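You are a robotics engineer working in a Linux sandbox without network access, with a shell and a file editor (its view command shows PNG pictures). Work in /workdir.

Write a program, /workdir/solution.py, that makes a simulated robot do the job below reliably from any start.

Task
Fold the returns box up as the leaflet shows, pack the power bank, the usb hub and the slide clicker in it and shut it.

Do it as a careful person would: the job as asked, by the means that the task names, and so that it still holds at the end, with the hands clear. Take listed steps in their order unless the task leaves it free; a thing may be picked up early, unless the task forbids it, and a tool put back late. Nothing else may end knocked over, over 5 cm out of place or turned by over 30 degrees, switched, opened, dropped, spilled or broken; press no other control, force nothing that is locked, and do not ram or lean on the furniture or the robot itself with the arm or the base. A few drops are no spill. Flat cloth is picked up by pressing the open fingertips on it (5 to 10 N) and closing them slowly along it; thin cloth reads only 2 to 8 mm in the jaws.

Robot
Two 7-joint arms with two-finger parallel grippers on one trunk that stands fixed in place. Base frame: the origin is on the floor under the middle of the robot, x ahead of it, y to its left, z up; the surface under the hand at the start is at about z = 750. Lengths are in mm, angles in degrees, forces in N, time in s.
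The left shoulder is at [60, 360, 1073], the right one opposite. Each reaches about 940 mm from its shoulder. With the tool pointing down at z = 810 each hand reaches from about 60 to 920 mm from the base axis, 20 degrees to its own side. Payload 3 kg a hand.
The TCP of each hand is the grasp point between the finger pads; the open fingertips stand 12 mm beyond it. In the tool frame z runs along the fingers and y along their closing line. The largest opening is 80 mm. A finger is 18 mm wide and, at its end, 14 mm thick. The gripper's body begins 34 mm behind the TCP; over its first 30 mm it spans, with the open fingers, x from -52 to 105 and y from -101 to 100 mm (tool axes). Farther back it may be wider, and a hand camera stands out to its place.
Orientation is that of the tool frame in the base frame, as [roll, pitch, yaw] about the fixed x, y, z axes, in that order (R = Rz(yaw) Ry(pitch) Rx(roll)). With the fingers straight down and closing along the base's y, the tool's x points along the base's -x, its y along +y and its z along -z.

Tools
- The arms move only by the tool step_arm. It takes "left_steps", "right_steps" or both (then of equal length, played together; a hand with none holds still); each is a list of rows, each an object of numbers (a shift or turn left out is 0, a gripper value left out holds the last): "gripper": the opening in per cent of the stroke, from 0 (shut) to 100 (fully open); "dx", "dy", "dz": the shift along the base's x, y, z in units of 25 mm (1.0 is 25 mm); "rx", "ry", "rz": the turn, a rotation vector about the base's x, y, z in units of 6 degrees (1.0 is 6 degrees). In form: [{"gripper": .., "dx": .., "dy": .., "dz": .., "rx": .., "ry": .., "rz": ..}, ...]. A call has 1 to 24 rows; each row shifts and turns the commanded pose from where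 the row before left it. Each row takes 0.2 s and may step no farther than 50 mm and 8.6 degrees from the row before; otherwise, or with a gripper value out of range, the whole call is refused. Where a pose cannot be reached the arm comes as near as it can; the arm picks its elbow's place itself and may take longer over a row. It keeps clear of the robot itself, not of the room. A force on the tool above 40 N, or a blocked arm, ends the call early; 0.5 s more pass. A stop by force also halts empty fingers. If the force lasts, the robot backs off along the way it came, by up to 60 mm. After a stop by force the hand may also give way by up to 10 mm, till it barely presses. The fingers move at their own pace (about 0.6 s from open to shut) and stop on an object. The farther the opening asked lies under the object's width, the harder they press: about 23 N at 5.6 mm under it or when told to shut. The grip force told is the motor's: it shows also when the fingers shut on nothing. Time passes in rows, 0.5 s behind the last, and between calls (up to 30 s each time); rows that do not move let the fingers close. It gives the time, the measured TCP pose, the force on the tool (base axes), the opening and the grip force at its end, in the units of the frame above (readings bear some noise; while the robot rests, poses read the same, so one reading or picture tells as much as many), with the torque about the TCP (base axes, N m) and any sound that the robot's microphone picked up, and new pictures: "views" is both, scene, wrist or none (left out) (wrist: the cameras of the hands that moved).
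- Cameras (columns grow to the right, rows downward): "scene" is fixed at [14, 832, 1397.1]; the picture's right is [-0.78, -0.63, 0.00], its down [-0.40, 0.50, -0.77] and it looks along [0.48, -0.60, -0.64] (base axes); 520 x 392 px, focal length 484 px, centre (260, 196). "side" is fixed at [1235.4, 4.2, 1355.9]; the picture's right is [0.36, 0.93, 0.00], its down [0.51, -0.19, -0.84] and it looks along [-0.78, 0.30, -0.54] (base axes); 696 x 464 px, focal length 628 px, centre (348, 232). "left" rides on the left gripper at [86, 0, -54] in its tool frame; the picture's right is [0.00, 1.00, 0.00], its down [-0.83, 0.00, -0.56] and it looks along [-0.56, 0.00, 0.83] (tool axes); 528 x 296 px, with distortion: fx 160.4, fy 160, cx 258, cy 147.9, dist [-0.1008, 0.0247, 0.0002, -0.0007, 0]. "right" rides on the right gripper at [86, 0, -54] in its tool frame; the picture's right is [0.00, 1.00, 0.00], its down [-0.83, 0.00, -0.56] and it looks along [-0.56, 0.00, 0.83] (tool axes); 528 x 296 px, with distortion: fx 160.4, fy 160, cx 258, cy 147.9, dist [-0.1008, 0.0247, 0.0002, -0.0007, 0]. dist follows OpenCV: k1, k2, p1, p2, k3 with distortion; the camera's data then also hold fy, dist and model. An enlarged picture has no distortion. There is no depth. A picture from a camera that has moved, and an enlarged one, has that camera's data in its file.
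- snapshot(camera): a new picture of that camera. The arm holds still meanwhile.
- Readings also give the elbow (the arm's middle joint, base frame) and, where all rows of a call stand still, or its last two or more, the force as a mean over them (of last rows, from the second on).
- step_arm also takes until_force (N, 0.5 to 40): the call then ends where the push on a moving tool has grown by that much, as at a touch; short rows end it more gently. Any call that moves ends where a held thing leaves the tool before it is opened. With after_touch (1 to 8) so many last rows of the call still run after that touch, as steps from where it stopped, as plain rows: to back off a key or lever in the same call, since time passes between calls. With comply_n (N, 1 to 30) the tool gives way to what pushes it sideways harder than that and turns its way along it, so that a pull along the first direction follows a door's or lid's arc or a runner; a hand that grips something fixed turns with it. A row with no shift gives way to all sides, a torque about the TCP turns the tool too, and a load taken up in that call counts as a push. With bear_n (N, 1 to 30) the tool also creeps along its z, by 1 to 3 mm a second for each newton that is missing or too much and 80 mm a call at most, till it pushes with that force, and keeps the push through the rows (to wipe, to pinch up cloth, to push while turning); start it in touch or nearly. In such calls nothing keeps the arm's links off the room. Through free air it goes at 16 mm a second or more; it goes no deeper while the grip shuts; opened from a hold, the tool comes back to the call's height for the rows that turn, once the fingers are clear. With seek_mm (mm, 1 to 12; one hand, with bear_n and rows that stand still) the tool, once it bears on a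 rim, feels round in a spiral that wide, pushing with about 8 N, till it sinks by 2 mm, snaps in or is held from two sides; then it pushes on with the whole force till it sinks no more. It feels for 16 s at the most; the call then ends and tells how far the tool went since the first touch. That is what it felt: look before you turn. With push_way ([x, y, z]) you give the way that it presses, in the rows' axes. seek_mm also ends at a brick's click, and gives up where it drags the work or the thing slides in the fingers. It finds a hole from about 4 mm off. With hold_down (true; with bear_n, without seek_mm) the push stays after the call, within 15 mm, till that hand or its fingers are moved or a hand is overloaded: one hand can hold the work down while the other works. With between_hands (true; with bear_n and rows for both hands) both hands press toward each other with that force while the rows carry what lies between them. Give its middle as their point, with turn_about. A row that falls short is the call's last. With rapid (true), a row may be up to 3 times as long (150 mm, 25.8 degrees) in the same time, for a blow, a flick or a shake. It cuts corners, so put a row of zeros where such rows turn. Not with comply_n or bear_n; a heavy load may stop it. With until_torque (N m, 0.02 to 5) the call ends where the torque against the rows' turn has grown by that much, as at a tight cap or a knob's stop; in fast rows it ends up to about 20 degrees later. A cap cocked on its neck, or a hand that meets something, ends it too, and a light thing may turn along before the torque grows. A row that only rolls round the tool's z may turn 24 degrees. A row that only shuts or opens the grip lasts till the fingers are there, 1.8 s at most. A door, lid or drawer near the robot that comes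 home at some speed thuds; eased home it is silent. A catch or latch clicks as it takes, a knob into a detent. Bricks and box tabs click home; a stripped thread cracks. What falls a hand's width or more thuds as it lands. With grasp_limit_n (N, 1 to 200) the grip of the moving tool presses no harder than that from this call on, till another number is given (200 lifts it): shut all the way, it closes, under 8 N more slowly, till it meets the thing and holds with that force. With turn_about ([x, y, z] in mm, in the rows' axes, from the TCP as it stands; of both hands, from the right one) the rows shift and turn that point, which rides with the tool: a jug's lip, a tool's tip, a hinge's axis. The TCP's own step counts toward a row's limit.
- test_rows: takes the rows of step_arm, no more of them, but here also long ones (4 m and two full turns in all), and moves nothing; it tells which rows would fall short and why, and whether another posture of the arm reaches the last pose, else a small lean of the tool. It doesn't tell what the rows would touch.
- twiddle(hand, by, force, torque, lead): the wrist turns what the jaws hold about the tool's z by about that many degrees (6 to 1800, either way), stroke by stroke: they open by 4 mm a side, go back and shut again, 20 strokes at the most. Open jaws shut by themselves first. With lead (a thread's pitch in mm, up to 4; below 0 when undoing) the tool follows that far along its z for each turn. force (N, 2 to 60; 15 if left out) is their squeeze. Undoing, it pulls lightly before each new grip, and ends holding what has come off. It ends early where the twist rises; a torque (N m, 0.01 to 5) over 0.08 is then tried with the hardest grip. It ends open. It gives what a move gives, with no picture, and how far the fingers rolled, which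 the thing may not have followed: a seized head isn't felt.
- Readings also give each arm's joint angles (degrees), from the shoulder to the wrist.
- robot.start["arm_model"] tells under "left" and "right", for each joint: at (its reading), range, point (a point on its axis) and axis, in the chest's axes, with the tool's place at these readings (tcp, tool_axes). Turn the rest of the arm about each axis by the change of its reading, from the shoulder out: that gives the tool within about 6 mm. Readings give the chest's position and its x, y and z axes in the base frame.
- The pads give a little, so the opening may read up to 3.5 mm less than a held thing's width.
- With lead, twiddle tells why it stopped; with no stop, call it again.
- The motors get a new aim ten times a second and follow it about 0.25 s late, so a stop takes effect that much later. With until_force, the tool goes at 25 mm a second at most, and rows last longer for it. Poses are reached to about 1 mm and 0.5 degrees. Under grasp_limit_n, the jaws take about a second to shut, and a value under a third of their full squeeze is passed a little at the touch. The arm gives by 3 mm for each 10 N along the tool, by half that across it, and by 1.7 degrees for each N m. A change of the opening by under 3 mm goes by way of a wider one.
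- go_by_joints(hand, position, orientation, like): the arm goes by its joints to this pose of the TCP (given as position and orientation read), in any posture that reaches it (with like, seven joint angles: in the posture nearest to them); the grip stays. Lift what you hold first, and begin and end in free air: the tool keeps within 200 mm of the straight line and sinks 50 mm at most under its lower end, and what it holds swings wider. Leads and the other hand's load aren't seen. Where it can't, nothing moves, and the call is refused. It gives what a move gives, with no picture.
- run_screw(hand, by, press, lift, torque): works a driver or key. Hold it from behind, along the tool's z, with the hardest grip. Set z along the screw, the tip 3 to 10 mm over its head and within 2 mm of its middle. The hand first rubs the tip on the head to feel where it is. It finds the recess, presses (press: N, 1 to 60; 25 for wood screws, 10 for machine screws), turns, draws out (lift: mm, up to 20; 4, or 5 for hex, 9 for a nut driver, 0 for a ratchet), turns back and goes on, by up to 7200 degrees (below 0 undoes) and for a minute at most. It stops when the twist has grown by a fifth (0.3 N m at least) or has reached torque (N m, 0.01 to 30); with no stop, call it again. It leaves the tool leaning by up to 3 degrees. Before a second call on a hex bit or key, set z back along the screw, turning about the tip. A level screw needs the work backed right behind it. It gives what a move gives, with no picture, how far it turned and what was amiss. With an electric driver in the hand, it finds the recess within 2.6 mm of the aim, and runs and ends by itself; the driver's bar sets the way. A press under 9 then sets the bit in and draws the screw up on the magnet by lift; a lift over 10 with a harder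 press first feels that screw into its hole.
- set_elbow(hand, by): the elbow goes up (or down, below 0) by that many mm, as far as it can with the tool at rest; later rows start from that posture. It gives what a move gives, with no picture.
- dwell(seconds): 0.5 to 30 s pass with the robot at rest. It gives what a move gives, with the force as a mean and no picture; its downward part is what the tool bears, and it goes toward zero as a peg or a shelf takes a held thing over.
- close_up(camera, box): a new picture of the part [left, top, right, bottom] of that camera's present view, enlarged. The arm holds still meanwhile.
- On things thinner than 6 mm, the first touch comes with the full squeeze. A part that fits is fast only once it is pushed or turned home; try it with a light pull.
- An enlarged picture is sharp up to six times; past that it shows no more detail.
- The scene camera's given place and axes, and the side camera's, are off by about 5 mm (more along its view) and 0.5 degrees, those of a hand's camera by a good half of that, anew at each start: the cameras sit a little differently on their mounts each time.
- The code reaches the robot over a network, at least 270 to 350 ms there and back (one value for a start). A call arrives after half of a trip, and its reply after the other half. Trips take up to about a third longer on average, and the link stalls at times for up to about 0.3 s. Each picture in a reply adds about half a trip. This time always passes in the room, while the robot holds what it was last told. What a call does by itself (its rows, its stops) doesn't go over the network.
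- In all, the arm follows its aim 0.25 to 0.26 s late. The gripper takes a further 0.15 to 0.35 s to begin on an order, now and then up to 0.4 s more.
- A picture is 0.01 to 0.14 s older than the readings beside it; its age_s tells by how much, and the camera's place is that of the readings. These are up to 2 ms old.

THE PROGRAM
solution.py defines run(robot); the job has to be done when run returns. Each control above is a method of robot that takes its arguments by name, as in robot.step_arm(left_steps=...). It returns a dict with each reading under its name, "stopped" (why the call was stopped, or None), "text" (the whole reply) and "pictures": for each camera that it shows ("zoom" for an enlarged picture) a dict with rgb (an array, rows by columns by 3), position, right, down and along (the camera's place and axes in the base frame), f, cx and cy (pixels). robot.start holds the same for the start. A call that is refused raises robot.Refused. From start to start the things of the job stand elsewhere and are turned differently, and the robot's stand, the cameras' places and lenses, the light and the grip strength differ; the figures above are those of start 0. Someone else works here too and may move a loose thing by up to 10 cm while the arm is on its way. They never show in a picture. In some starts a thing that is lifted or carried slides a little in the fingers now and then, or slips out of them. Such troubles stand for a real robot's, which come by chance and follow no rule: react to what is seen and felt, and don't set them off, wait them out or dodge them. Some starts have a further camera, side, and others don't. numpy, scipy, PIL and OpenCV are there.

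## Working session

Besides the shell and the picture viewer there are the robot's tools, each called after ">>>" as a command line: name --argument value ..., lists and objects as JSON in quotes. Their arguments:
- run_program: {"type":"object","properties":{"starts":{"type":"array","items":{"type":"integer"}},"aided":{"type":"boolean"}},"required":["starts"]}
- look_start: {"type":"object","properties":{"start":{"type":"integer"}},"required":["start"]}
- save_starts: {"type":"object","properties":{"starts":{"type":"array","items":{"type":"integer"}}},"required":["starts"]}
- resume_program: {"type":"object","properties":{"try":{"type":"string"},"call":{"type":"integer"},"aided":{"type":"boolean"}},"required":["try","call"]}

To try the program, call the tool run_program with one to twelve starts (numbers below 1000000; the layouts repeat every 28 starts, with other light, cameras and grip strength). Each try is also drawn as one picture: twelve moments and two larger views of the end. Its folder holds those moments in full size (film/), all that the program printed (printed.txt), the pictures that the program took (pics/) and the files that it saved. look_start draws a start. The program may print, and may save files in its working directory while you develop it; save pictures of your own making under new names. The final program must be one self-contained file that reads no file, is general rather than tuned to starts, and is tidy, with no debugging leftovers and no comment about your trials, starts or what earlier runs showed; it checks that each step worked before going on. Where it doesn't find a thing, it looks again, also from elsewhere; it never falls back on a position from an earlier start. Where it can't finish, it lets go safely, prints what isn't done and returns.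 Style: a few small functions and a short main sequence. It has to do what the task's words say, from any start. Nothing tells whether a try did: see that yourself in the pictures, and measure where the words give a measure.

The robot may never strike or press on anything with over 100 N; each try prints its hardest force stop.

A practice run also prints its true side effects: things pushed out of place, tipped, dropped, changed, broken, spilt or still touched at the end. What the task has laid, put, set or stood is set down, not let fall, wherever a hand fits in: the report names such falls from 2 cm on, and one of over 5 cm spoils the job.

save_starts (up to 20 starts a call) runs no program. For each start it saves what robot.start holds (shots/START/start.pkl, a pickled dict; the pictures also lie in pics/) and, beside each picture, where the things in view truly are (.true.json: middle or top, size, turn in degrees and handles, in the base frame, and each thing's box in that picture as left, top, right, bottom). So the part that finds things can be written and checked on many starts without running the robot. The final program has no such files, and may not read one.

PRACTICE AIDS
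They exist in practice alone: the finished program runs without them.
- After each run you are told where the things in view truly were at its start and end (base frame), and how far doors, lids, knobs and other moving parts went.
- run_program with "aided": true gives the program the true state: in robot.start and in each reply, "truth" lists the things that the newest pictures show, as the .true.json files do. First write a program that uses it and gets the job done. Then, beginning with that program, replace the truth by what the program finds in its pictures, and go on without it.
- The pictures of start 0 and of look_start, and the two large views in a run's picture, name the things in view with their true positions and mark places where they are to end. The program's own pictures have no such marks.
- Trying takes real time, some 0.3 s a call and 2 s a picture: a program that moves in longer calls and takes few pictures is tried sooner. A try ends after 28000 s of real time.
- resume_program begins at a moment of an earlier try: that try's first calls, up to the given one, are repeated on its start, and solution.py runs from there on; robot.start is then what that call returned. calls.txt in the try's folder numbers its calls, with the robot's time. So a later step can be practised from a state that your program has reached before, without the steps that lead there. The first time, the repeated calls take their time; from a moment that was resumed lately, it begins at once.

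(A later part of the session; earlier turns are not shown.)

```bash
cd /workdir && cat src/d_main.py
```

```text
# ---------------------------------------------------------------- the items

SHOULDER = vec(60, -360, TABLE)


def within_reach(eyes, place):
    """Whether an upright hand gets there, and keeps clear of the leaflet."""
    x, y, _ = place.origin
    return np.linalg.norm(place.origin - SHOULDER) < 770 and (x < eyes.edge + 345 or y < -110)


def room(eyes, item, points):
    """How far the points keep from the other items and from the tray."""
    solids = [item_solid(other, eyes.places[other.name]) for other in ITEMS if other is not item]
    if eyes.box["wall top"] > 45:
        solids.append(np.array([eyes.box.point(u, v, 0) for u in (-116, 116) for v in (-92, 92)]))
    hulls = [cv2.convexHull(solid[:, :2].astype(np.float32)) for solid in solids]
    return min(-cv2.pointPolygonTest(hull, point[:2].tolist(), True) for hull in hulls for point in points)


def drag(arms, above, by):
    """Comes down on an item from that pose and drags it under the fingertips."""
    arms.travel(60, right=above)
    if arms.move(mm=1, until=4, right=above.shifted(-17 * Z)):
        arms.bear("right", 7)
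        arms.move(mm=2, right=arms.aim["right"].shifted(by))
    arms.move(mm=10, right=arms.aim["right"].shifted(40 * Z))


def draw_in(arms, place):
    """Drags an item toward the robot with a leaning hand."""
    track = Frame(*place.origin[:2], heading(SHOULDER - place.origin))
    track = Frame(*place.point(25 * place.axes[:, 0] @ track.axes[:, 0], 0, 0)[:2], track.yaw)
    length = max(70, np.linalg.norm(place.origin - SHOULDER) - 730)
    drag(arms, track.touch((0, 0, 30), upright(0, (33, 0)), 0, -Z), length * track.axes[:, 0])


def draw_clear(arms, eyes, item):
    """Drags the item away from whatever leaves no room for the fingers, and not toward the table's edges."""
    def merit(by):
        goal = Frame(*(place.origin + by)[:2], place.yaw)
        safe = within_reach(eyes, goal) and goal.origin[0] > eyes.edge + 55 and goal.origin[1] > -345
        return safe, sum(room(eyes, item, flanks + share * by) for share in (0.3, 0.6, 1))

    place = eyes.places[item.name]
    flanks = np.array([place.point(x, side * item.width / 2, 0) for x in range(-48, 49, 16) for side in (-1, 1)])
    ways = [turn(Z, angle) @ X * 50 for angle in range(0, 360, 15)]
    drag(arms, place.tip((0, 0, 30), upright(0), 0), max(ways, key=merit))


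def hover(arms, eyes, item):
    """Brings the right hand over the item, wherever it has got to, and returns its place."""
    for _ in range(8):
        place = eyes.places[item.name]
        floor, fingers = eyes.floor(place), [place.point(0, side * (item.width / 2 + 18), 0) for side in (-1, 1)]
        if not within_reach(eyes, place):
            draw_in(arms, place)
        elif not floor and room(eyes, item, fingers) < 11:
            draw_clear(arms, eyes, item)
        else:
            arms.travel(right=place.tip((0, 0, 62 if floor else 46), upright(0), 76))
            seen, match = fit_item([eyes.shoot("right", item_solid(item, place))], item, place, floor)
            if match > 0.45:
                eyes.places[item.name] = seen
                if np.linalg.norm(seen.origin - place.origin) < 10 and abs(seen.yaw - place.yaw) < 12:
                    return seen
                continue
        eyes.find(item)
    raise Trouble(f"the hand does not get over the {item.name}")


def pick(arms, eyes, item):
    """Takes the item in the right hand, and returns the opening at which it is held."""
    place = hover(arms, eyes, item)
    floor = eyes.floor(place)
    arms.move(rest=2, right=place.tip((0, 0, 62 if floor else 32), upright(0), item.width + (10 if floor else 22)))
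    if arms.move(mm=5, until=10, right=place.tip((0, 0, floor + 7), upright(0))):
        if not floor:
            draw_clear(arms, eyes, item)
        raise Trouble(f"the fingers met something beside the {item.name}")
    arms.move(rest=6, grip=12, right=arms.aim["right"].opened(0))
    if not 12 < arms.gap("right") < item.width + 5:
        raise Trouble(f"the {item.name} is not in the fingers")
    return arms.gap("right")


def carry(arms, eyes, item, goal, nudge=0):
    """Carries the item low over the table, sets it down at the goal and nudges it to the goal's left."""
    width, floor = pick(arms, eyes, item), eyes.floor(goal)
    if floor and eyes.box.local(arms.aim["right"].point)[1] < -150:
        arms.travel(38, exact=False, right=goal.tip((-150, 0, 38), upright(0)))
    arms.travel(68 if floor else 38, right=goal.tip((0, 0, floor + 32), upright(0)))
    down, aside = goal.tip((0, 0, floor + 6.5), upright(0)), nudge * goal.axes[:, 1]
    arms.move(mm=4, rest=1, until=12, right=down)
    if nudge and arms.pose("right").point[2] < down.point[2] + 5:
        down = arms.aim["right"]
        arms.move(mm=3, rest=1, right=[down.shifted(by) for by in (1.5 * Z, 1.5 * Z + aside, aside)])
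    if abs(arms.gap("right") - width) > 6:
        raise Trouble(f"the {item.name} has left the fingers")
    arms.let_go("right", width + 6)
    eyes.places[item.name] = goal


def free_spot(eyes, item):
    """A place at the table's right end with room for the item and the fingers."""
    others = np.array([place.point(x, 0, 0) for name, place in eyes.places.items() if name != item.name
                       for x in (-35, 0, 35)])
    for x in np.arange(max(eyes.edge + 60, 380), 810, 10):
        spot = Frame(x, -330, 90)
        if (abs(spot.local(others)[:, :2]) > (90, 84)).any(1).all():
            return spot
    raise Trouble(f"there is no room to put the {item.name} aside")


# ---------------------------------------------------------------- the job

# Each step, and for each crease that it moves, the least angle that will do and the usual one.
TRAY = ((raise_far_panels, {"far side": (9, 17), "far wing": (9, 17)}),
        (fold_near_side, {"near side": (82, 90), "near front ear": (-90, -25), "near back ear": (-90, -25)}),
        (fold_far_side, {"far side": (82, 90), "far front ear": (-90, -25), "far back ear": (-90, -25)}),
        (fold_front_ears, {"near front ear": (60, 90), "far front ear": (60, 90)}),
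        (fold_back_ears, {"near back ear": (60, 90), "far back ear": (60, 90)}),
        (raise_front, {"front wall": (18, 35)}))
WINGS = ((fold_far_wing, {"far wing": (45, 58)}),
         (fold_near_wing, {"near wing": (45, 58)}))
LID = ((raise_flap, {"flap": (11, 18)}),
       (fold_flap, {"flap": (96, 102)}),
       (raise_lid, {"back wall": (12, 23), "lid": (-20, 2)}),
       (crease_lid, {"back wall": (36, 46), "lid": (0, 13)}))
SHUT = ((tuck_lid, {"back wall": (75, 88), "lid": (60, 75), "near wing": (75, 88), "far wing": (75, 88)}),
        (press_lid, {"lid": (84, 90)}))


def handle(arms, eyes, item, *how):
    """Carries the item; if it slips, finds it and tries again, unless it lies in the tray where no fingers fit."""
    for _ in range(6):
        packed = eyes.floor(eyes.places[item.name])
        if attempt(carry, arms, eyes, item, *how):
            return
        eyes.find(item)
        if packed and eyes.floor(eyes.places[item.name]):
            return
    raise Trouble(f"the {item.name} could not be moved")


def clear_table(arms, eyes):
    """Puts the items aside, out of the way of the blank."""
    for item in sorted(ITEMS, key=lambda item: eyes.places[item.name].origin[0]):
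        if eyes.places[item.name].origin[1] > -300:
            handle(arms, eyes, item, free_spot(eyes, item))
    eyes.look()


def slide(arms, eyes, goal, slack):
    """Slides the box, flat or folded, to within so many mm of the goal."""
    for _ in range(6):
        along, across, _ = abs(goal.local(eyes.box.origin))
        if along < slack and across < 25 and abs(eyes.box.yaw - goal.yaw) < slack / 3:
            return
        attempt(slide_tray if eyes.box["wall top"] > 45 else slide_blank, arms, eyes.box, goal)
        eyes.box = eyes.box.changed(place=goal)
        eyes.look()
    raise Trouble("the box could not be slid into place")


def edge_place(eyes):
    """Where the box's near side and near wing overhang the table's edge."""
    inset = np.interp(eyes.edge, [400, 480], [110, 90])
    return Frame(eyes.edge + inset, np.interp(eyes.edge, [267, 330, 400, 480], [-25, 0, 30, 55]), 0)


def work(arms, eyes, steps, place=None):
    """Takes each step, with the box at that place, and again if its creases are not seen to stand as they should."""
    for step, creases in steps:
        for _ in range(3):
            if place:
                slide(arms, eyes, place, 18)
            corners = eyes.box.point(-141, -45, 0), eyes.box.point(-141, 220, 0)
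            if step in (fold_near_side, fold_near_wing) and corners[step is fold_near_wing][0] > eyes.edge - 10:
                slide(arms, eyes, edge_place(eyes), 7)
            attempt(step, arms, eyes.box)
            eyes.look({panel: usual for panel, (_, usual) in creases.items()})
            if all(eyes.box[panel] >= least for panel, (least, _) in creases.items()):
                break
        else:
            raise Trouble(f"{step.__name__.replace('_', ' ')} did not work")


def prepare(arms, eyes):
    """Finds the things, makes room and brings the blank to the table's edge."""
    eyes.find_all()
    clear_table(arms, eyes)
    slide(arms, eyes, edge_place(eyes), 20)
    eyes.calibrate()
    slide(arms, eyes, edge_place(eyes), 7)


def lock_front(arms, eyes):
    """Rolls the front wall till both tabs have been heard to click and it is seen to stay up."""
    for _ in range(4):
        attempt(roll_front, arms, eyes.box)
        eyes.look({"front wall": 90, "wall top": 80, "inner wall": 100})
        if eyes.box["front wall"] > 80:
            attempt(seat_tabs, arms, eyes.box)
            eyes.look({"front wall": 90, "wall top": 86, "inner wall": 94})
            if arms.clicks >= 2 and eyes.box["front wall"] > 80:
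                return
    raise Trouble("the front wall's tabs did not click home")


def fold_up(arms, eyes):
    work(arms, eyes, TRAY)
    lock_front(arms, eyes)
    work(arms, eyes, WINGS, edge_place(eyes))
    work(arms, eyes, LID, Frame(np.clip(470, eyes.edge + 115, eyes.edge + 175), 25, -3))


def pack(arms, eyes):
    """Sets the items down side by side in the tray, and looks whether all three lie in it."""
    inside = []
    for _ in range(3):
        for item, u, nudge in zip(ITEMS, (-47, 18, 52), (0, 23, 0)):
            if item not in inside:
                handle(arms, eyes, item, eyes.box.child(u, 2, 90), nudge)
                eyes.look()
        inside = eyes.packed()
        if len(inside) == len(ITEMS):
            return
    raise Trouble("not all three items lie in the box")


def shut(arms, eyes):
    """Turns the box so that each hand has a wing before it, and shuts the lid."""
    work(arms, eyes, SHUT, Frame(max(eyes.edge + 115, 420), 0, -90))


def run(robot):
    arms = Arms(robot)
    eyes = Eyes(arms)
    stages = [(prepare, "laid out"), (fold_up, "folded up"), (pack, "packed"), (shut, "shut")]
    for k, (stage, _) in enumerate(stages):
        if not attempt(stage, arms, eyes):
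            print("Not done: the box is not " + ", not ".join(state for _, state in stages[k:]) + ".")
            return
    print("The box is folded up, packed and shut.")
```

```bash
cd /workdir && sed -i 's/        arms.move(mm=2, right=arms.aim\["right"\].shifted(by))/        arms.move(mm=1.5, right=arms.aim["right"].shifted(by))/' src/d_main.py && grep -n "shifted(by))" src/d_main.py && ./mk.sh src/*.py && grep -nE "truth|open\(|pickle|import os|/workdir" solution.py; cp solution.py solution_072.py && cp -r src src_072 && wc -l solution.py; ls pics v | head -50; ls runs | tail -20
```

```text
28:        arms.move(mm=1.5, right=arms.aim["right"].shifted(by))
1251 solution.py
pics:

v:
055_start7_a.png
055_start9_a.png
a.png
b.png
c.png
d.png
flat.png
jam.png
m.png
m1006.png
scenes0.png
scenes1.png
w16.png
z1006.png
067_start1010
067_start1011
068_start1006
069_start1006
069_start1011
070_start1012
070_start1013
070_start1014
070_start1015
070_start1016
070_start1017
070_start1018
070_start1019
070_start1020
070_start1021
070_start1022
070_start1023
071_start1016
071_start1017
071_start1023
```

>>> run_program --starts '[1024,1025,1026,1027,1028,1029,1030,1031,1032,1033,1034,1035]'

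```text
start 1024: the program ran to its end; ended at 1218 s after 450 calls; force stops 0; side effects: none; picture: runs/072_start1024/film.png
truly, at the start (base frame, mm): returns box middle [601.0, 120.0, 751.0], turned 29.0 degrees; power bank middle [511.0, -138.0, 760.0], turned -105.0 degrees; returns box inside top [600.0, 122.0, 753.0], turned 29.0 degrees; usb hub middle [658.0, -147.0, 759.0], turned -93.0 degrees; slide clicker middle [753.0, -114.0, 760.0], turned -36.0 degrees; returns box right back ear middle [662.0, 271.0, 751.0], turned to 0.0 degrees (shut 90.0, open 0.0); returns box right side middle [712.0, 182.0, 751.0], turned to 0.0 degrees (shut 90.0, open 0.0); returns box back wall middle [551.0, 209.0, 751.0], turned to -0.0 degrees (shut 90.0, open 0.0); returns box right lid wing middle [604.0, 354.0, 751.0], turned to 0.0 degrees (shut 90.0, open 0.0); returns box lid middle [504.0, 294.0, 751.0], turned to -0.0 degrees (shut 90.0, open 0.0); returns box right front ear middle [762.0, 92.0, 751.0], turned to -0.0 degrees (shut 90.0, open 0.0); returns box front wall middle [651.0, 31.0, 751.0], turned to -0.0 degrees (shut 90.0, open 0.0); returns box left back ear middle [440.0, 147.0, 751.0], turned to 0.0 degrees (shut 90.0, open 0.0); returns box wall top middle [665.0, 6.0, 751.0], turned to -0.0 degrees (shut 90.0, open 0.0); returns box lid flap middle [459.0, 375.0, 751.0], turned to 0.0 degrees (shut 90.0, open 0.0); returns box left side middle [490.0, 58.0, 751.0], turned to 0.0 degrees (shut 90.0, open 0.0)
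truly, at the end (base frame, mm): returns box middle [546.0, -3.0, 751.0], turned -91.0 degrees; power bank middle [553.0, 65.0, 763.0], turned -91.0 degrees; returns box inside top [548.0, -3.0, 753.0], turned -91.0 degrees; usb hub middle [550.0, 4.0, 762.0], turned 179.0 degrees; slide clicker middle [551.0, -54.0, 763.0], turned -90.0 degrees; returns box right lid wing middle [547.0, -101.0, 784.0], turned to 87.8 degrees (shut 90.0, open 0.0); returns box right side middle [545.0, -105.0, 777.0], turned to 89.2 degrees (shut 90.0, open 0.0); returns box right front ear middle [472.0, -75.0, 777.0], turned to 89.6 degrees (shut 90.0, open 0.0); returns box wall top middle [473.0, -3.0, 803.0], turned to 84.4 degrees (shut 90.0, open 0.0); returns box lid middle [551.0, -3.0, 803.0], turned to 89.0 degrees (shut 90.0, open 0.0); returns box right back ear middle [619.0, -77.0, 777.0], turned to 90.0 degrees (shut 90.0, open 0.0); returns box lid flap middle [484.0, -3.0, 783.0], turned to 103.3 degrees (shut 90.0, open 0.0); returns box inner wall middle [477.0, -3.0, 778.0], turned to 94.7 degrees (shut 90.0, open 0.0); returns box front wall middle [470.0, -3.0, 777.0], turned to 89.5 degrees (shut 90.0, open 0.0)
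truly, parts that move: returns box right back ear turns from 90 (shut) to 0 (open) degrees: 0 at the start, -27.9 to 151.2 on the way, 90 at the end; returns box right side turns from 90 (shut) to 0 (open) degrees: 0 at the start, 0 to 146.6 on the way, 89.2 at the end; returns box back wall turns from 90 (shut) to 0 (open) degrees: -0 at the start, -1.6 to 44.8 on the way, 44.3 at the end; returns box right lid wing turns from 90 (shut) to 0 (open) degrees: 0 at the start, -0.1 to 104.1 on the way, 87.8 at the end; returns box lid turns from 90 (shut) to 0 (open) degrees: -0 at the start, -0.5 to 89 on the way, 89 at the end; returns box right front ear turns from 90 (shut) to 0 (open) degrees: -0 at the start, -27.9 to 150.4 on the way, 89.6 at the end; returns box front wall turns from 90 (shut) to 0 (open) degrees: -0 at the start, -1.2 to 90.5 on the way, 89.5 at the end; returns box left back ear turns from 90 (shut) to 0 (open) degrees: 0 at the start, -40.5 to 151.6 on the way, 90 at the end
The box is folded up, packed and shut.

start 1025: the program ran to its end; ended at 1284 s after 464 calls; force stops 0; side effects: none; picture: runs/072_start1025/film.png
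truly, at the start (base frame, mm): returns box middle [621.0, 165.0, 751.0], turned 25.0 degrees; power bank middle [887.0, -57.0, 760.0], turned -21.0 degrees; returns box inside top [620.0, 167.0, 753.0], turned 25.0 degrees; usb hub middle [468.0, -227.0, 759.0], turned -97.0 degrees; slide clicker middle [618.0, -130.0, 760.0], turned -143.0 degrees; returns box left front ear middle [549.0, 19.0, 751.0], turned to -0.0 degrees (shut 90.0, open 0.0); returns box back wall middle [578.0, 258.0, 751.0], turned to -0.0 degrees (shut 90.0, open 0.0); returns box right back ear middle [694.0, 311.0, 751.0], turned to 0.0 degrees (shut 90.0, open 0.0); returns box right side middle [737.0, 218.0, 751.0], turned to 0.0 degrees (shut 90.0, open 0.0); returns box lid middle [538.0, 346.0, 751.0], turned to -0.0 degrees (shut 90.0, open 0.0); returns box right lid wing middle [642.0, 398.0, 751.0], turned to 0.0 degrees (shut 90.0, open 0.0); returns box inner wall middle [688.0, 20.0, 751.0], turned to -0.0 degrees (shut 90.0, open 0.0); returns box left back ear middle [463.0, 205.0, 751.0], turned to 0.0 degrees (shut 90.0, open 0.0); returns box wall top middle [676.0, 46.0, 751.0], turned to -0.0 degrees (shut 90.0, open 0.0); returns box front wall middle [664.0, 72.0, 751.0], turned to -0.0 degrees (shut 90.0, open 0.0); returns box left side middle [506.0, 112.0, 751.0], turned to 0.0 degrees (shut 90.0, open 0.0)
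truly, at the end (base frame, mm): returns box middle [539.0, 0.0, 751.0], turned -90.0 degrees; power bank middle [542.0, 65.0, 763.0], turned -90.0 degrees; returns box inside top [541.0, 0.0, 753.0], turned -90.0 degrees; usb hub middle [542.0, 4.0, 762.0], turned -180.0 degrees; slide clicker middle [543.0, -52.0, 763.0], turned 91.0 degrees; returns box right lid wing middle [543.0, -98.0, 783.0], turned to 88.0 degrees (shut 90.0, open 0.0); returns box right side middle [540.0, -101.0, 777.0], turned to 90.0 degrees (shut 90.0, open 0.0); returns box right front ear middle [466.0, -73.0, 777.0], turned to 89.6 degrees (shut 90.0, open 0.0); returns box wall top middle [466.0, 0.0, 803.0], turned to 85.2 degrees (shut 90.0, open 0.0); returns box lid middle [546.0, 0.0, 803.0], turned to 91.5 degrees (shut 90.0, open 0.0); returns box right back ear middle [613.0, -73.0, 777.0], turned to 89.5 degrees (shut 90.0, open 0.0); returns box lid flap middle [479.0, 0.0, 783.0], turned to 103.3 degrees (shut 90.0, open 0.0); returns box inner wall middle [469.0, 0.0, 778.0], turned to 94.0 degrees (shut 90.0, open 0.0); returns box front wall middle [462.0, 0.0, 777.0], turned to 89.5 degrees (shut 90.0, open 0.0)
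truly, parts that move: returns box left front ear turns from 90 (shut) to 0 (open) degrees: -0 at the start, -32.4 to 151.3 on the way, 89.6 at the end; returns box back wall turns from 90 (shut) to 0 (open) degrees: -0 at the start, -0.8 to 45.2 on the way, 44 at the end; returns box right back ear turns from 90 (shut) to 0 (open) degrees: 0 at the start, -50.8 to 150.6 on the way, 89.5 at the end; returns box right side turns from 90 (shut) to 0 (open) degrees: 0 at the start, 0 to 152.4 on the way, 90 at the end; returns box lid turns from 90 (shut) to 0 (open) degrees: -0 at the start, -0.3 to 91.5 on the way, 91.5 at the end; returns box right lid wing turns from 90 (shut) to 0 (open) degrees: 0 at the start, -0.1 to 105.1 on the way, 88 at the end; returns box inner wall turns from 90 (shut) to 0 (open) degrees: -0 at the start, -0 to 111 on the way, 94 at the end; returns box left back ear turns from 90 (shut) to 0 (open) degrees: 0 at the start, -32.3 to 151.2 on the way, 89.7 at the end
The box is folded up, packed and shut.

start 1026: the program ran to its end; ended at 1298 s after 468 calls; force stops 0; side effects: none; picture: runs/072_start1026/film.png
truly, at the start (base frame, mm): returns box middle [527.0, 183.0, 751.0], turned 20.0 degrees; power bank middle [440.0, -291.0, 760.0], turned 142.0 degrees; returns box inside top [526.0, 184.0, 753.0], turned 20.0 degrees; usb hub middle [376.0, 1.0, 759.0], turned -59.0 degrees; slide clicker middle [622.0, -92.0, 760.0], turned 89.0 degrees; returns box front wall middle [561.0, 86.0, 751.0], turned to -0.0 degrees (shut 90.0, open 0.0); returns box back wall middle [492.0, 279.0, 751.0], turned to -0.0 degrees (shut 90.0, open 0.0); returns box right side middle [646.0, 226.0, 751.0],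 turned to 0.0 degrees (shut 90.0, open 0.0); returns box wall top middle [571.0, 59.0, 751.0], turned to -0.0 degrees (shut 90.0, open 0.0); returns box left side middle [407.0, 140.0, 751.0], turned to 0.0 degrees (shut 90.0, open 0.0); returns box inner wall middle [581.0, 33.0, 751.0], turned to -0.0 degrees (shut 90.0, open 0.0); returns box right front ear middle [681.0, 129.0, 751.0], turned to -0.0 degrees (shut 90.0, open 0.0); returns box right back ear middle [612.0, 321.0, 751.0], turned to 0.0 degrees (shut 90.0, open 0.0); returns box left front ear middle [442.0, 43.0, 751.0], turned to -0.0 degrees (shut 90.0, open 0.0); returns box left back ear middle [373.0, 236.0, 751.0], turned to 0.0 degrees (shut 90.0, open 0.0); returns box lid middle [459.0, 370.0, 751.0], turned to 0.0 degrees (shut 90.0, open 0.0)
truly, at the end (base frame, mm): returns box middle [438.0, 4.0, 751.0], turned -90.0 degrees; power bank middle [440.0, 63.0, 763.0], turned 90.0 degrees; returns box inside top [439.0, 4.0, 753.0], turned -90.0 degrees; usb hub middle [442.0, 11.0, 762.0], turned -179.0 degrees; slide clicker middle [439.0, -47.0, 763.0], turned 91.0 degrees; returns box right lid wing middle [440.0, -93.0, 783.0], turned to 87.8 degrees (shut 90.0, open 0.0); returns box right side middle [438.0, -97.0, 777.0], turned to 89.3 degrees (shut 90.0, open 0.0); returns box right back ear middle [511.0, -69.0, 777.0], turned to 90.0 degrees (shut 90.0, open 0.0); returns box right front ear middle [365.0, -69.0, 777.0], turned to 89.6 degrees (shut 90.0, open 0.0); returns box lid middle [442.0, 4.0, 802.0], turned to 89.8 degrees (shut 90.0, open 0.0); returns box wall top middle [364.0, 4.0, 803.0], turned to 86.4 degrees (shut 90.0, open 0.0); returns box lid flap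 middle [376.0, 4.0, 781.0], turned to 102.6 degrees (shut 90.0, open 0.0); returns box inner wall middle [368.0, 4.0, 778.0], turned to 92.7 degrees (shut 90.0, open 0.0)
truly, parts that move: returns box front wall turns from 90 (shut) to 0 (open) degrees: -0 at the start, -0.2 to 90.5 on the way, 89.4 at the end; returns box back wall turns from 90 (shut) to 0 (open) degrees: -0 at the start, -0.9 to 44.8 on the way, 44 at the end; returns box right side turns from 90 (shut) to 0 (open) degrees: 0 at the start, 0 to 150.3 on the way, 89.3 at the end; returns box wall top turns from 90 (shut) to 0 (open) degrees: -0 at the start, -0.2 to 97.8 on the way, 86.4 at the end; returns box left side turns from 90 (shut) to 0 (open) degrees: 0 at the start, 0 to 151.8 on the way, 89.5 at the end; returns box inner wall turns from 90 (shut) to 0 (open) degrees: -0 at the start, -0 to 110.3 on the way, 92.7 at the end; returns box right front ear turns from 90 (shut) to 0 (open) degrees: -0 at the start, -43 to 151.8 on the way, 89.6 at the end; returns box right back ear turns from 90 (shut) to 0 (open) degrees: 0 at the start, -43 to 151.3 on the way, 90 at the end
The box is folded up, packed and shut.

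start 1027: the program ran to its end; ended at 1291 s after 480 calls; force stops 1, the hardest at 40 N; side effects: none; picture: runs/072_start1027/film.png
truly, at the start (base frame, mm): returns box middle [464.0, 112.0, 751.0], turned 10.0 degrees; power bank middle [456.0, -196.0, 760.0], turned 117.0 degrees; returns box inside top [463.0, 114.0, 753.0], turned 10.0 degrees; usb hub middle [760.0, -119.0, 759.0], turned 177.0 degrees; slide clicker middle [549.0, -81.0, 760.0], turned -79.0 degrees; returns box right back ear middle [570.0, 235.0, 751.0], turned to 0.0 degrees (shut 90.0, open 0.0); returns box right lid wing middle [542.0, 332.0, 751.0], turned to 0.0 degrees (shut 90.0, open 0.0); returns box right side middle [589.0, 135.0, 751.0], turned to 0.0 degrees (shut 90.0, open 0.0); returns box back wall middle [445.0, 213.0, 751.0], turned to 0.0 degrees (shut 90.0, open 0.0); returns box lid middle [428.0, 308.0, 751.0], turned to 0.0 degrees (shut 90.0, open 0.0); leaflet middle [885.0, 238.0, 883.0], turned -87.0 degrees; returns box lid flap middle [411.0, 399.0, 751.0], turned to 0.0 degrees (shut 90.0, open 0.0); returns box right front ear middle [607.0, 34.0, 751.0], turned to -0.0 degrees (shut 90.0, open 0.0); returns box inner wall middle [493.0, -45.0, 751.0], turned to 0.0 degrees (shut 90.0, open 0.0); returns box front wall middle [482.0, 12.0, 751.0], turned to -0.0 degrees (shut 90.0, open 0.0); returns box left lid wing middle [313.0, 290.0, 751.0], turned to 0.0 degrees (shut 90.0, open 0.0)
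truly, at the end (base frame, mm): returns box middle [441.0, 3.0, 751.0], turned -89.0 degrees; returns box inside top [442.0, 3.0, 753.0], turned -89.0 degrees; usb hub middle [444.0, 10.0, 762.0], turned -179.0 degrees; slide clicker middle [443.0, -49.0, 763.0], turned -89.0 degrees; returns box right lid wing middle [444.0, -94.0, 783.0], turned to 87.9 degrees (shut 90.0, open 0.0); returns box right side middle [442.0, -98.0, 777.0], turned to 89.5 degrees (shut 90.0, open 0.0); returns box right front ear middle [368.0, -70.0, 777.0], turned to 89.6 degrees (shut 90.0, open 0.0); returns box right back ear middle [515.0, -69.0, 777.0], turned to 90.0 degrees (shut 90.0, open 0.0); returns box lid middle [445.0, 3.0, 803.0], turned to 89.3 degrees (shut 90.0, open 0.0); returns box wall top middle [367.0, 2.0, 803.0], turned to 84.7 degrees (shut 90.0, open 0.0); returns box lid flap middle [379.0, 2.0, 783.0], turned to 103.3 degrees (shut 90.0, open 0.0)
truly, parts that move: returns box right back ear turns from 90 (shut) to 0 (open) degrees: 0 at the start, -46.2 to 150.9 on the way, 90 at the end; returns box right lid wing turns from 90 (shut) to 0 (open) degrees: 0 at the start, -0.1 to 100.8 on the way, 87.9 at the end; returns box right side turns from 90 (shut) to 0 (open) degrees: 0 at the start, 0 to 151.1 on the way, 89.5 at the end; returns box back wall turns from 90 (shut) to 0 (open) degrees: 0 at the start, -0.8 to 87.7 on the way, 87.7 at the end; returns box lid turns from 90 (shut) to 0 (open) degrees: 0 at the start, -0.4 to 89.3 on the way, 89.3 at the end; returns box lid flap turns from 90 (shut) to 0 (open) degrees: 0 at the start, 0 to 172 on the way, 103.3 at the end; returns box right front ear turns from 90 (shut) to 0 (open) degrees: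 -0 at the start, -46.2 to 150.6 on the way, 89.6 at the end; returns box inner wall turns from 90 (shut) to 0 (open) degrees: 0 at the start, 0 to 110.4 on the way, 94.5 at the end
slide_blank: stopped in row 7 (left hand): the force on the tool passed its limit at 40 N (the readings are from after the stop); the commanded pose is now the measured one
The box is folded up, packed and shut.

start 1028: the program ran to its end; ended at 1232 s after 443 calls; force stops 0; side effects: none; picture: runs/072_start1028/film.png
truly, at the start (base frame, mm): returns box middle [553.0, 97.0, 751.0], turned -22.0 degrees; power bank middle [474.0, -156.0, 760.0], turned -2.0 degrees; returns box inside top [553.0, 98.0, 753.0], turned -22.0 degrees; usb hub middle [615.0, -150.0, 759.0], turned 37.0 degrees; slide clicker middle [639.0, -270.0, 760.0], turned 14.0 degrees; returns box left side middle [435.0, 145.0, 751.0], turned to 0.0 degrees (shut 90.0, open 0.0); returns box left back ear middle [474.0, 239.0, 751.0], turned to 0.0 degrees (shut 90.0, open 0.0); returns box back wall middle [591.0, 191.0, 751.0], turned to -0.0 degrees (shut 90.0, open 0.0); returns box left front ear middle [396.0, 50.0, 751.0], turned to -0.0 degrees (shut 90.0, open 0.0); returns box left lid wing middle [522.0, 328.0, 751.0], turned to 0.0 degrees (shut 90.0, open 0.0); returns box front wall middle [514.0, 2.0, 751.0], turned to -0.0 degrees (shut 90.0, open 0.0); returns box lid middle [628.0, 281.0, 751.0], turned to 0.0 degrees (shut 90.0, open 0.0); returns box wall top middle [503.0, -25.0, 751.0], turned to -0.0 degrees (shut 90.0, open 0.0); returns box right side middle [670.0, 48.0, 751.0], turned to 0.0 degrees (shut 90.0, open 0.0); returns box right back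 ear middle [709.0, 143.0, 751.0], turned to 0.0 degrees (shut 90.0, open 0.0); returns box inner wall middle [492.0, -51.0, 751.0], turned to -0.0 degrees (shut 90.0, open 0.0)
truly, at the end (base frame, mm): returns box middle [487.0, 1.0, 751.0], turned -90.0 degrees; power bank middle [493.0, 64.0, 763.0], turned -90.0 degrees; returns box inside top [489.0, 1.0, 753.0], turned -90.0 degrees; usb hub middle [491.0, 6.0, 762.0], turned 0.0 degrees; slide clicker middle [490.0, -53.0, 763.0], turned -90.0 degrees; returns box right lid wing middle [490.0, -97.0, 783.0], turned to 87.9 degrees (shut 90.0, open 0.0); returns box right side middle [487.0, -101.0, 777.0], turned to 89.8 degrees (shut 90.0, open 0.0); returns box right front ear middle [413.0, -71.0, 777.0], turned to 89.6 degrees (shut 90.0, open 0.0); returns box right back ear middle [560.0, -72.0, 777.0], turned to 89.5 degrees (shut 90.0, open 0.0); returns box wall top middle [413.0, 1.0, 803.0], turned to 85.6 degrees (shut 90.0, open 0.0); returns box lid middle [494.0, 1.0, 802.0], turned to 92.2 degrees (shut 90.0, open 0.0); returns box lid flap middle [427.0, 1.0, 781.0], turned to 103.3 degrees (shut 90.0, open 0.0); returns box inner wall middle [417.0, 1.0, 778.0], turned to 93.6 degrees (shut 90.0, open 0.0); returns box front wall middle [410.0, 1.0, 777.0], turned to 89.5 degrees (shut 90.0, open 0.0)
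truly, parts that move: returns box left side turns from 90 (shut) to 0 (open) degrees: 0 at the start, 0 to 147.7 on the way, 89.9 at the end; returns box left back ear turns from 90 (shut) to 0 (open) degrees: 0 at the start, -32.3 to 151.2 on the way, 90 at the end; returns box back wall turns from 90 (shut) to 0 (open) degrees: -0 at the start, -1.6 to 44.9 on the way, 43.3 at the end; returns box left front ear turns from 90 (shut) to 0 (open) degrees: -0 at the start, -32.3 to 151.5 on the way, 89.6 at the end; returns box left lid wing turns from 90 (shut) to 0 (open) degrees: 0 at the start, 0 to 100.3 on the way, 88 at the end; returns box front wall turns from 90 (shut) to 0 (open) degrees: -0 at the start, -0.9 to 90.5 on the way, 89.5 at the end; returns box lid turns from 90 (shut) to 0 (open) degrees: 0 at the start, -0.2 to 92.2 on the way, 92.2 at the end; returns box wall top turns from 90 (shut) to 0 (open) degrees: -0 at the start, -0.2 to 98.1 on the way, 85.6 at the end
The box is folded up, packed and shut.

start 1029: the program ran to its end; ended at 1292 s after 472 calls; force stops 0; side effects: none; picture: runs/072_start1029/film.png
truly, at the start (base frame, mm): returns box middle [572.0, 77.0, 751.0], turned -30.0 degrees; power bank middle [495.0, -182.0, 760.0], turned -177.0 degrees; returns box inside top [573.0, 78.0, 753.0], turned -30.0 degrees; usb hub middle [761.0, -2.0, 759.0], turned 80.0 degrees; slide clicker middle [568.0, -214.0, 760.0], turned 8.0 degrees; returns box left back ear middle [511.0, 228.0, 751.0], turned to 0.0 degrees (shut 90.0, open 0.0); returns box back wall middle [622.0, 166.0, 751.0], turned to -0.0 degrees (shut 90.0, open 0.0); returns box left side middle [461.0, 139.0, 751.0], turned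 to 0.0 degrees (shut 90.0, open 0.0); returns box left lid wing middle [570.0, 310.0, 751.0], turned to 0.0 degrees (shut 90.0, open 0.0); returns box lid middle [670.0, 250.0, 751.0], turned to 0.0 degrees (shut 90.0, open 0.0); returns box left front ear middle [411.0, 50.0, 751.0], turned to -0.0 degrees (shut 90.0, open 0.0); returns box right front ear middle [632.0, -75.0, 751.0], turned to -0.0 degrees (shut 90.0, open 0.0); returns box right back ear middle [732.0, 102.0, 751.0], turned to 0.0 degrees (shut 90.0, open 0.0); returns box lid flap middle [715.0, 330.0, 751.0], turned to 0.0 degrees (shut 90.0, open 0.0); returns box front wall middle [521.0, -12.0, 751.0], turned to -0.0 degrees (shut 90.0, open 0.0); returns box right lid wing middle [773.0, 195.0, 751.0], turned to 0.0 degrees (shut 90.0, open 0.0)
truly, at the end (base frame, mm): returns box middle [535.0, 0.0, 751.0], turned -90.0 degrees; power bank middle [540.0, 65.0, 763.0], turned 90.0 degrees; returns box inside top [537.0, 0.0, 753.0], turned -90.0 degrees; usb hub middle [541.0, 4.0, 762.0], turned 0.0 degrees; slide clicker middle [541.0, -53.0, 763.0], turned -90.0 degrees; returns box right lid wing middle [537.0, -98.0, 783.0], turned to 87.8 degrees (shut 90.0, open 0.0); returns box right side middle [535.0, -102.0, 777.0], turned to 89.2 degrees (shut 90.0, open 0.0); returns box right front ear middle [462.0, -73.0, 777.0], turned to 89.6 degrees (shut 90.0, open 0.0); returns box wall top middle [461.0, 0.0, 803.0], turned to 86.7 degrees (shut 90.0, open 0.0); returns box lid middle [540.0, 0.0, 803.0], turned to 89.6 degrees (shut 90.0, open 0.0); returns box right back ear middle [609.0, -73.0, 777.0], turned to 89.9 degrees (shut 90.0, open 0.0); returns box lid flap middle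 [473.0, 0.0, 782.0], turned to 103.3 degrees (shut 90.0, open 0.0); returns box inner wall middle [465.0, 0.0, 778.0], turned to 92.5 degrees (shut 90.0, open 0.0); returns box front wall middle [458.0, 0.0, 777.0], turned to 89.4 degrees (shut 90.0, open 0.0)
truly, parts that move: returns box left back ear turns from 90 (shut) to 0 (open) degrees: 0 at the start, -53.5 to 151.6 on the way, 90 at the end; returns box back wall turns from 90 (shut) to 0 (open) degrees: -0 at the start, -2 to 45.2 on the way, 43.1 at the end; returns box left side turns from 90 (shut) to 0 (open) degrees: 0 at the start, 0 to 153.1 on the way, 89.8 at the end; returns box left lid wing turns from 90 (shut) to 0 (open) degrees: 0 at the start, 0 to 105.4 on the way, 87.9 at the end; returns box lid turns from 90 (shut) to 0 (open) degrees: 0 at the start, -0.1 to 89.6 on the way, 89.6 at the end; returns box left front ear turns from 90 (shut) to 0 (open) degrees: -0 at the start, -53.5 to 151.4 on the way, 89.6 at the end; returns box right front ear turns from 90 (shut) to 0 (open) degrees: -0 at the start, -36.7 to 151.5 on the way, 89.6 at the end; returns box right back ear turns from 90 (shut) to 0 (open) degrees: 0 at the start, -36.7 to 151.1 on the way, 89.9 at the end
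The box is folded up, packed and shut.

start 1030: the program ran to its end; ended at 1377 s after 493 calls; force stops 1, the hardest at 40 N; side effects: none; picture: runs/072_start1030/film.png
truly, at the start (base frame, mm): returns box middle [627.0, 332.0, 751.0], turned -19.0 degrees; power bank middle [442.0, -60.0, 760.0], turned -13.0 degrees; returns box inside top [628.0, 334.0, 753.0], turned -19.0 degrees; usb hub middle [718.0, 89.0, 759.0], turned -146.0 degrees; slide clicker middle [592.0, -18.0, 760.0], turned 25.0 degrees; returns box left side middle [507.0, 373.0, 751.0], turned to 0.0 degrees (shut 90.0, open 0.0); returns box left front ear middle [474.0, 276.0, 751.0], turned to -0.0 degrees (shut 90.0, open 0.0); returns box left back ear middle [540.0, 469.0, 751.0], turned to 0.0 degrees (shut 90.0, open 0.0); returns box front wall middle [595.0, 235.0, 751.0], turned to -0.0 degrees (shut 90.0, open 0.0); returns box wall top middle [585.0, 208.0, 751.0], turned to -0.0 degrees (shut 90.0, open 0.0); returns box inner wall middle [576.0, 181.0, 751.0], turned to -0.0 degrees (shut 90.0, open 0.0); returns box left lid wing middle [582.0, 561.0, 751.0], turned to 0.0 degrees (shut 90.0, open 0.0); returns box back wall middle [660.0, 429.0, 751.0], turned to -0.0 degrees (shut 90.0, open 0.0); returns box lid middle [691.0, 521.0, 751.0], turned to 0.0 degrees (shut 90.0, open 0.0); returns box right front ear middle [715.0, 194.0, 751.0], turned to -0.0 degrees (shut 90.0, open 0.0); returns box right side middle [748.0, 291.0, 751.0], turned to 0.0 degrees (shut 90.0, open 0.0)
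truly, at the end (base frame, mm): returns box middle [442.0, 1.0, 751.0], turned -89.0 degrees; power bank middle [444.0, 63.0, 763.0], turned -89.0 degrees; returns box inside top [444.0, 1.0, 753.0], turned -89.0 degrees; usb hub middle [444.0, 4.0, 762.0], turned -179.0 degrees; slide clicker middle [448.0, -53.0, 763.0], turned -89.0 degrees; returns box right lid wing middle [448.0, -97.0, 784.0], turned to 87.9 degrees (shut 90.0, open 0.0); returns box right side middle [444.0, -101.0, 777.0], turned to 89.7 degrees (shut 90.0, open 0.0); returns box right front ear middle [370.0, -73.0, 777.0], turned to 89.6 degrees (shut 90.0, open 0.0); returns box right back ear middle [517.0, -71.0, 777.0], turned to 89.5 degrees (shut 90.0, open 0.0); returns box lid middle [449.0, 1.0, 803.0], turned to 91.8 degrees (shut 90.0, open 0.0); returns box wall top middle [368.0, -1.0, 803.0], turned to 83.6 degrees (shut 90.0, open 0.0); returns box lid flap middle [382.0, -1.0, 783.0], turned to 102.2 degrees (shut 90.0, open 0.0); returns box inner wall middle [372.0, -1.0, 778.0], turned to 95.5 degrees (shut 90.0, open 0.0); returns box front wall middle [365.0, -1.0, 777.0], turned to 89.5 degrees (shut 90.0, open 0.0); returns box back wall middle [520.0, 3.0, 777.0], turned to 87.6 degrees (shut 90.0, open 0.0)
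truly, parts that move: returns box left side turns from 90 (shut) to 0 (open) degrees: 0 at the start, 0 to 152.6 on the way, 90.2 at the end; returns box left front ear turns from 90 (shut) to 0 (open) degrees: -0 at the start, -51.7 to 150.5 on the way, 89.6 at the end; returns box left back ear turns from 90 (shut) to 0 (open) degrees: 0 at the start, -51.7 to 151.4 on the way, 89.5 at the end; returns box front wall turns from 90 (shut) to 0 (open) degrees: -0 at the start, -1.9 to 90.5 on the way, 89.5 at the end; returns box wall top turns from 90 (shut) to 0 (open) degrees: -0 at the start, -0.2 to 98 on the way, 83.6 at the end; returns box inner wall turns from 90 (shut) to 0 (open) degrees: -0 at the start, -0.3 to 111.4 on the way, 95.5 at the end; returns box left lid wing turns from 90 (shut) to 0 (open) degrees: 0 at the start, -0.1 to 103.9 on the way, 88 at the end; returns box back wall turns from 90 (shut) to 0 (open) degrees: -0 at the start, -0.2 to 87.6 on the way, 87.6 at the end
slide_blank: stopped in row 6 (left hand): the force on the tool passed its limit at 40 N (the readings are from after the stop); the commanded pose is now the measured one
The box is folded up, packed and shut.

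start 1031: the program ran to its end; ended at 1356 s after 504 calls; force stops 1, the hardest at 40 N; side effects: none; picture: runs/072_start1031/film.png
truly, at the start (base frame, mm): returns box middle [585.0, 135.0, 751.0], turned 11.0 degrees; power bank middle [499.0, -226.0, 760.0], turned 96.0 degrees; returns box inside top [585.0, 137.0, 753.0], turned 11.0 degrees; usb hub middle [627.0, -144.0, 759.0], turned -26.0 degrees; slide clicker middle [814.0, -117.0, 760.0], turned -57.0 degrees; returns box inner wall middle [616.0, -22.0, 751.0], turned to -0.0 degrees (shut 90.0, open 0.0); returns box back wall middle [565.0, 235.0, 751.0], turned to -0.0 degrees (shut 90.0, open 0.0); returns box wall top middle [610.0, 6.0, 751.0], turned to -0.0 degrees (shut 90.0, open 0.0); returns box lid middle [546.0, 330.0, 751.0], turned to 0.0 degrees (shut 90.0, open 0.0); returns box left front ear middle [480.0, 10.0, 751.0], turned to -0.0 degrees (shut 90.0, open 0.0); returns box left back ear middle [441.0, 210.0, 751.0], turned to 0.0 degrees (shut 90.0, open 0.0); returns box front wall middle [605.0, 35.0, 751.0], turned to -0.0 degrees (shut 90.0, open 0.0); returns box right back ear middle [690.0, 259.0, 751.0], turned to 0.0 degrees (shut 90.0, open 0.0); returns box left lid wing middle [432.0, 311.0, 751.0], turned to 0.0 degrees (shut 90.0, open 0.0); returns box right lid wing middle [660.0, 356.0, 751.0], turned to 0.0 degrees (shut 90.0, open 0.0); returns box lid flap middle [528.0, 421.0, 751.0], turned to 0.0 degrees (shut 90.0, open 0.0)
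truly, at the end (base frame, mm): returns box middle [538.0, 0.0, 751.0], turned -89.0 degrees; power bank middle [542.0, 68.0, 763.0], turned 91.0 degrees; returns box inside top [540.0, 0.0, 753.0], turned -89.0 degrees; usb hub middle [542.0, 6.0, 762.0], turned 1.0 degrees; slide clicker middle [545.0, -51.0, 763.0], turned -89.0 degrees; returns box right lid wing middle [543.0, -97.0, 783.0], turned to 87.8 degrees (shut 90.0, open 0.0); returns box right side middle [539.0, -101.0, 777.0], turned to 89.3 degrees (shut 90.0, open 0.0); returns box right front ear middle [466.0, -73.0, 777.0], turned to 89.6 degrees (shut 90.0, open 0.0); returns box wall top middle [465.0, -1.0, 803.0], turned to 85.2 degrees (shut 90.0, open 0.0); returns box lid middle [544.0, 0.0, 802.0], turned to 91.9 degrees (shut 90.0, open 0.0); returns box right back ear middle [612.0, -72.0, 777.0], turned to 89.9 degrees (shut 90.0, open 0.0); returns box lid flap middle [478.0, 0.0, 781.0], turned to 102.8 degrees (shut 90.0, open 0.0); returns box inner wall middle [468.0, 0.0, 778.0], turned to 93.9 degrees (shut 90.0, open 0.0); returns box front wall middle [461.0, -1.0, 777.0], turned to 89.5 degrees (shut 90.0, open 0.0)
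truly, parts that move: returns box inner wall turns from 90 (shut) to 0 (open) degrees: -0 at the start, -0 to 111.1 on the way, 93.9 at the end; returns box back wall turns from 90 (shut) to 0 (open) degrees: -0 at the start, -1.1 to 45.3 on the way, 43 at the end; returns box wall top turns from 90 (shut) to 0 (open) degrees: -0 at the start, -0.1 to 97.7 on the way, 85.2 at the end; returns box lid turns from 90 (shut) to 0 (open) degrees: 0 at the start, -0.2 to 91.9 on the way, 91.9 at the end; returns box left front ear turns from 90 (shut) to 0 (open) degrees: -0 at the start, -48.4 to 151.6 on the way, 89.6 at the end; returns box left back ear turns from 90 (shut) to 0 (open) degrees: 0 at the start, -48.4 to 150.6 on the way, 89.9 at the end; returns box front wall turns from 90 (shut) to 0 (open) degrees: -0 at the start, -1.6 to 90.5 on the way, 89.5 at the end; returns box right back ear turns from 90 (shut) to 0 (open) degrees: 0 at the start, -37 to 151 on the way, 89.9 at the end
roll_front: stopped in row 23 (right hand): the held thing left the tool; the commanded pose is now the measured one
roll_front: stopped in row 20 (left hand): the force on the tool passed its limit at 40 N (the readings are from after the stop); the commanded pose is now the measured one
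The box is folded up, packed and shut.

start 1032: the program ran to its end; ended at 1292 s after 460 calls; force stops 0; side effects: none; picture: runs/072_start1032/film.png
truly, at the start (base frame, mm): returns box middle [517.0, 209.0, 751.0], turned -1.0 degrees; power bank middle [454.0, -59.0, 760.0], turned -23.0 degrees; returns box inside top [517.0, 211.0, 753.0], turned -1.0 degrees; usb hub middle [738.0, -119.0, 759.0], turned -50.0 degrees; slide clicker middle [552.0, -174.0, 760.0], turned 75.0 degrees; returns box left side middle [390.0, 213.0, 751.0], turned to 0.0 degrees (shut 90.0, open 0.0); returns box back wall middle [520.0, 312.0, 751.0], turned to -0.0 degrees (shut 90.0, open 0.0); returns box front wall middle [514.0, 107.0, 751.0], turned to -0.0 degrees (shut 90.0, open 0.0); returns box left back ear middle [393.0, 314.0, 751.0], turned to 0.0 degrees (shut 90.0, open 0.0); returns box inner wall middle [513.0, 50.0, 751.0], turned to -0.0 degrees (shut 90.0, open 0.0); returns box left front ear middle [387.0, 110.0, 751.0], turned to -0.0 degrees (shut 90.0, open 0.0); returns box wall top middle [514.0, 78.0, 751.0], turned to -0.0 degrees (shut 90.0, open 0.0); returns box right side middle [644.0, 206.0, 751.0], turned to 0.0 degrees (shut 90.0, open 0.0); returns box right back ear middle [647.0, 308.0, 751.0], turned to 0.0 degrees (shut 90.0, open 0.0); returns box lid middle [522.0, 409.0, 751.0], turned to 0.0 degrees (shut 90.0, open 0.0); returns box right front ear middle [641.0, 104.0, 751.0], turned to -0.0 degrees (shut 90.0, open 0.0)
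truly, at the end (base frame, mm): returns box middle [438.0, 1.0, 751.0], turned -89.0 degrees; power bank middle [440.0, 67.0, 763.0], turned -89.0 degrees; returns box inside top [440.0, 1.0, 753.0], turned -89.0 degrees; usb hub middle [444.0, 7.0, 762.0], turned -179.0 degrees; slide clicker middle [440.0, -51.0, 763.0], turned 91.0 degrees; returns box right lid wing middle [442.0, -97.0, 783.0], turned to 87.9 degrees (shut 90.0, open 0.0); returns box right side middle [439.0, -101.0, 777.0], turned to 89.8 degrees (shut 90.0, open 0.0); returns box right front ear middle [365.0, -72.0, 777.0], turned to 89.6 degrees (shut 90.0, open 0.0); returns box right back ear middle [512.0, -71.0, 777.0], turned to 89.5 degrees (shut 90.0, open 0.0); returns box lid middle [444.0, 1.0, 802.0], turned to 91.5 degrees (shut 90.0, open 0.0); returns box wall top middle [364.0, 0.0, 803.0], turned to 85.1 degrees (shut 90.0, open 0.0); returns box lid flap middle [378.0, 0.0, 782.0], turned to 103.2 degrees (shut 90.0, open 0.0); returns box inner wall middle [368.0, 0.0, 778.0], turned to 94.1 degrees (shut 90.0, open 0.0); returns box front wall middle [361.0, 0.0, 777.0], turned to 89.5 degrees (shut 90.0, open 0.0)
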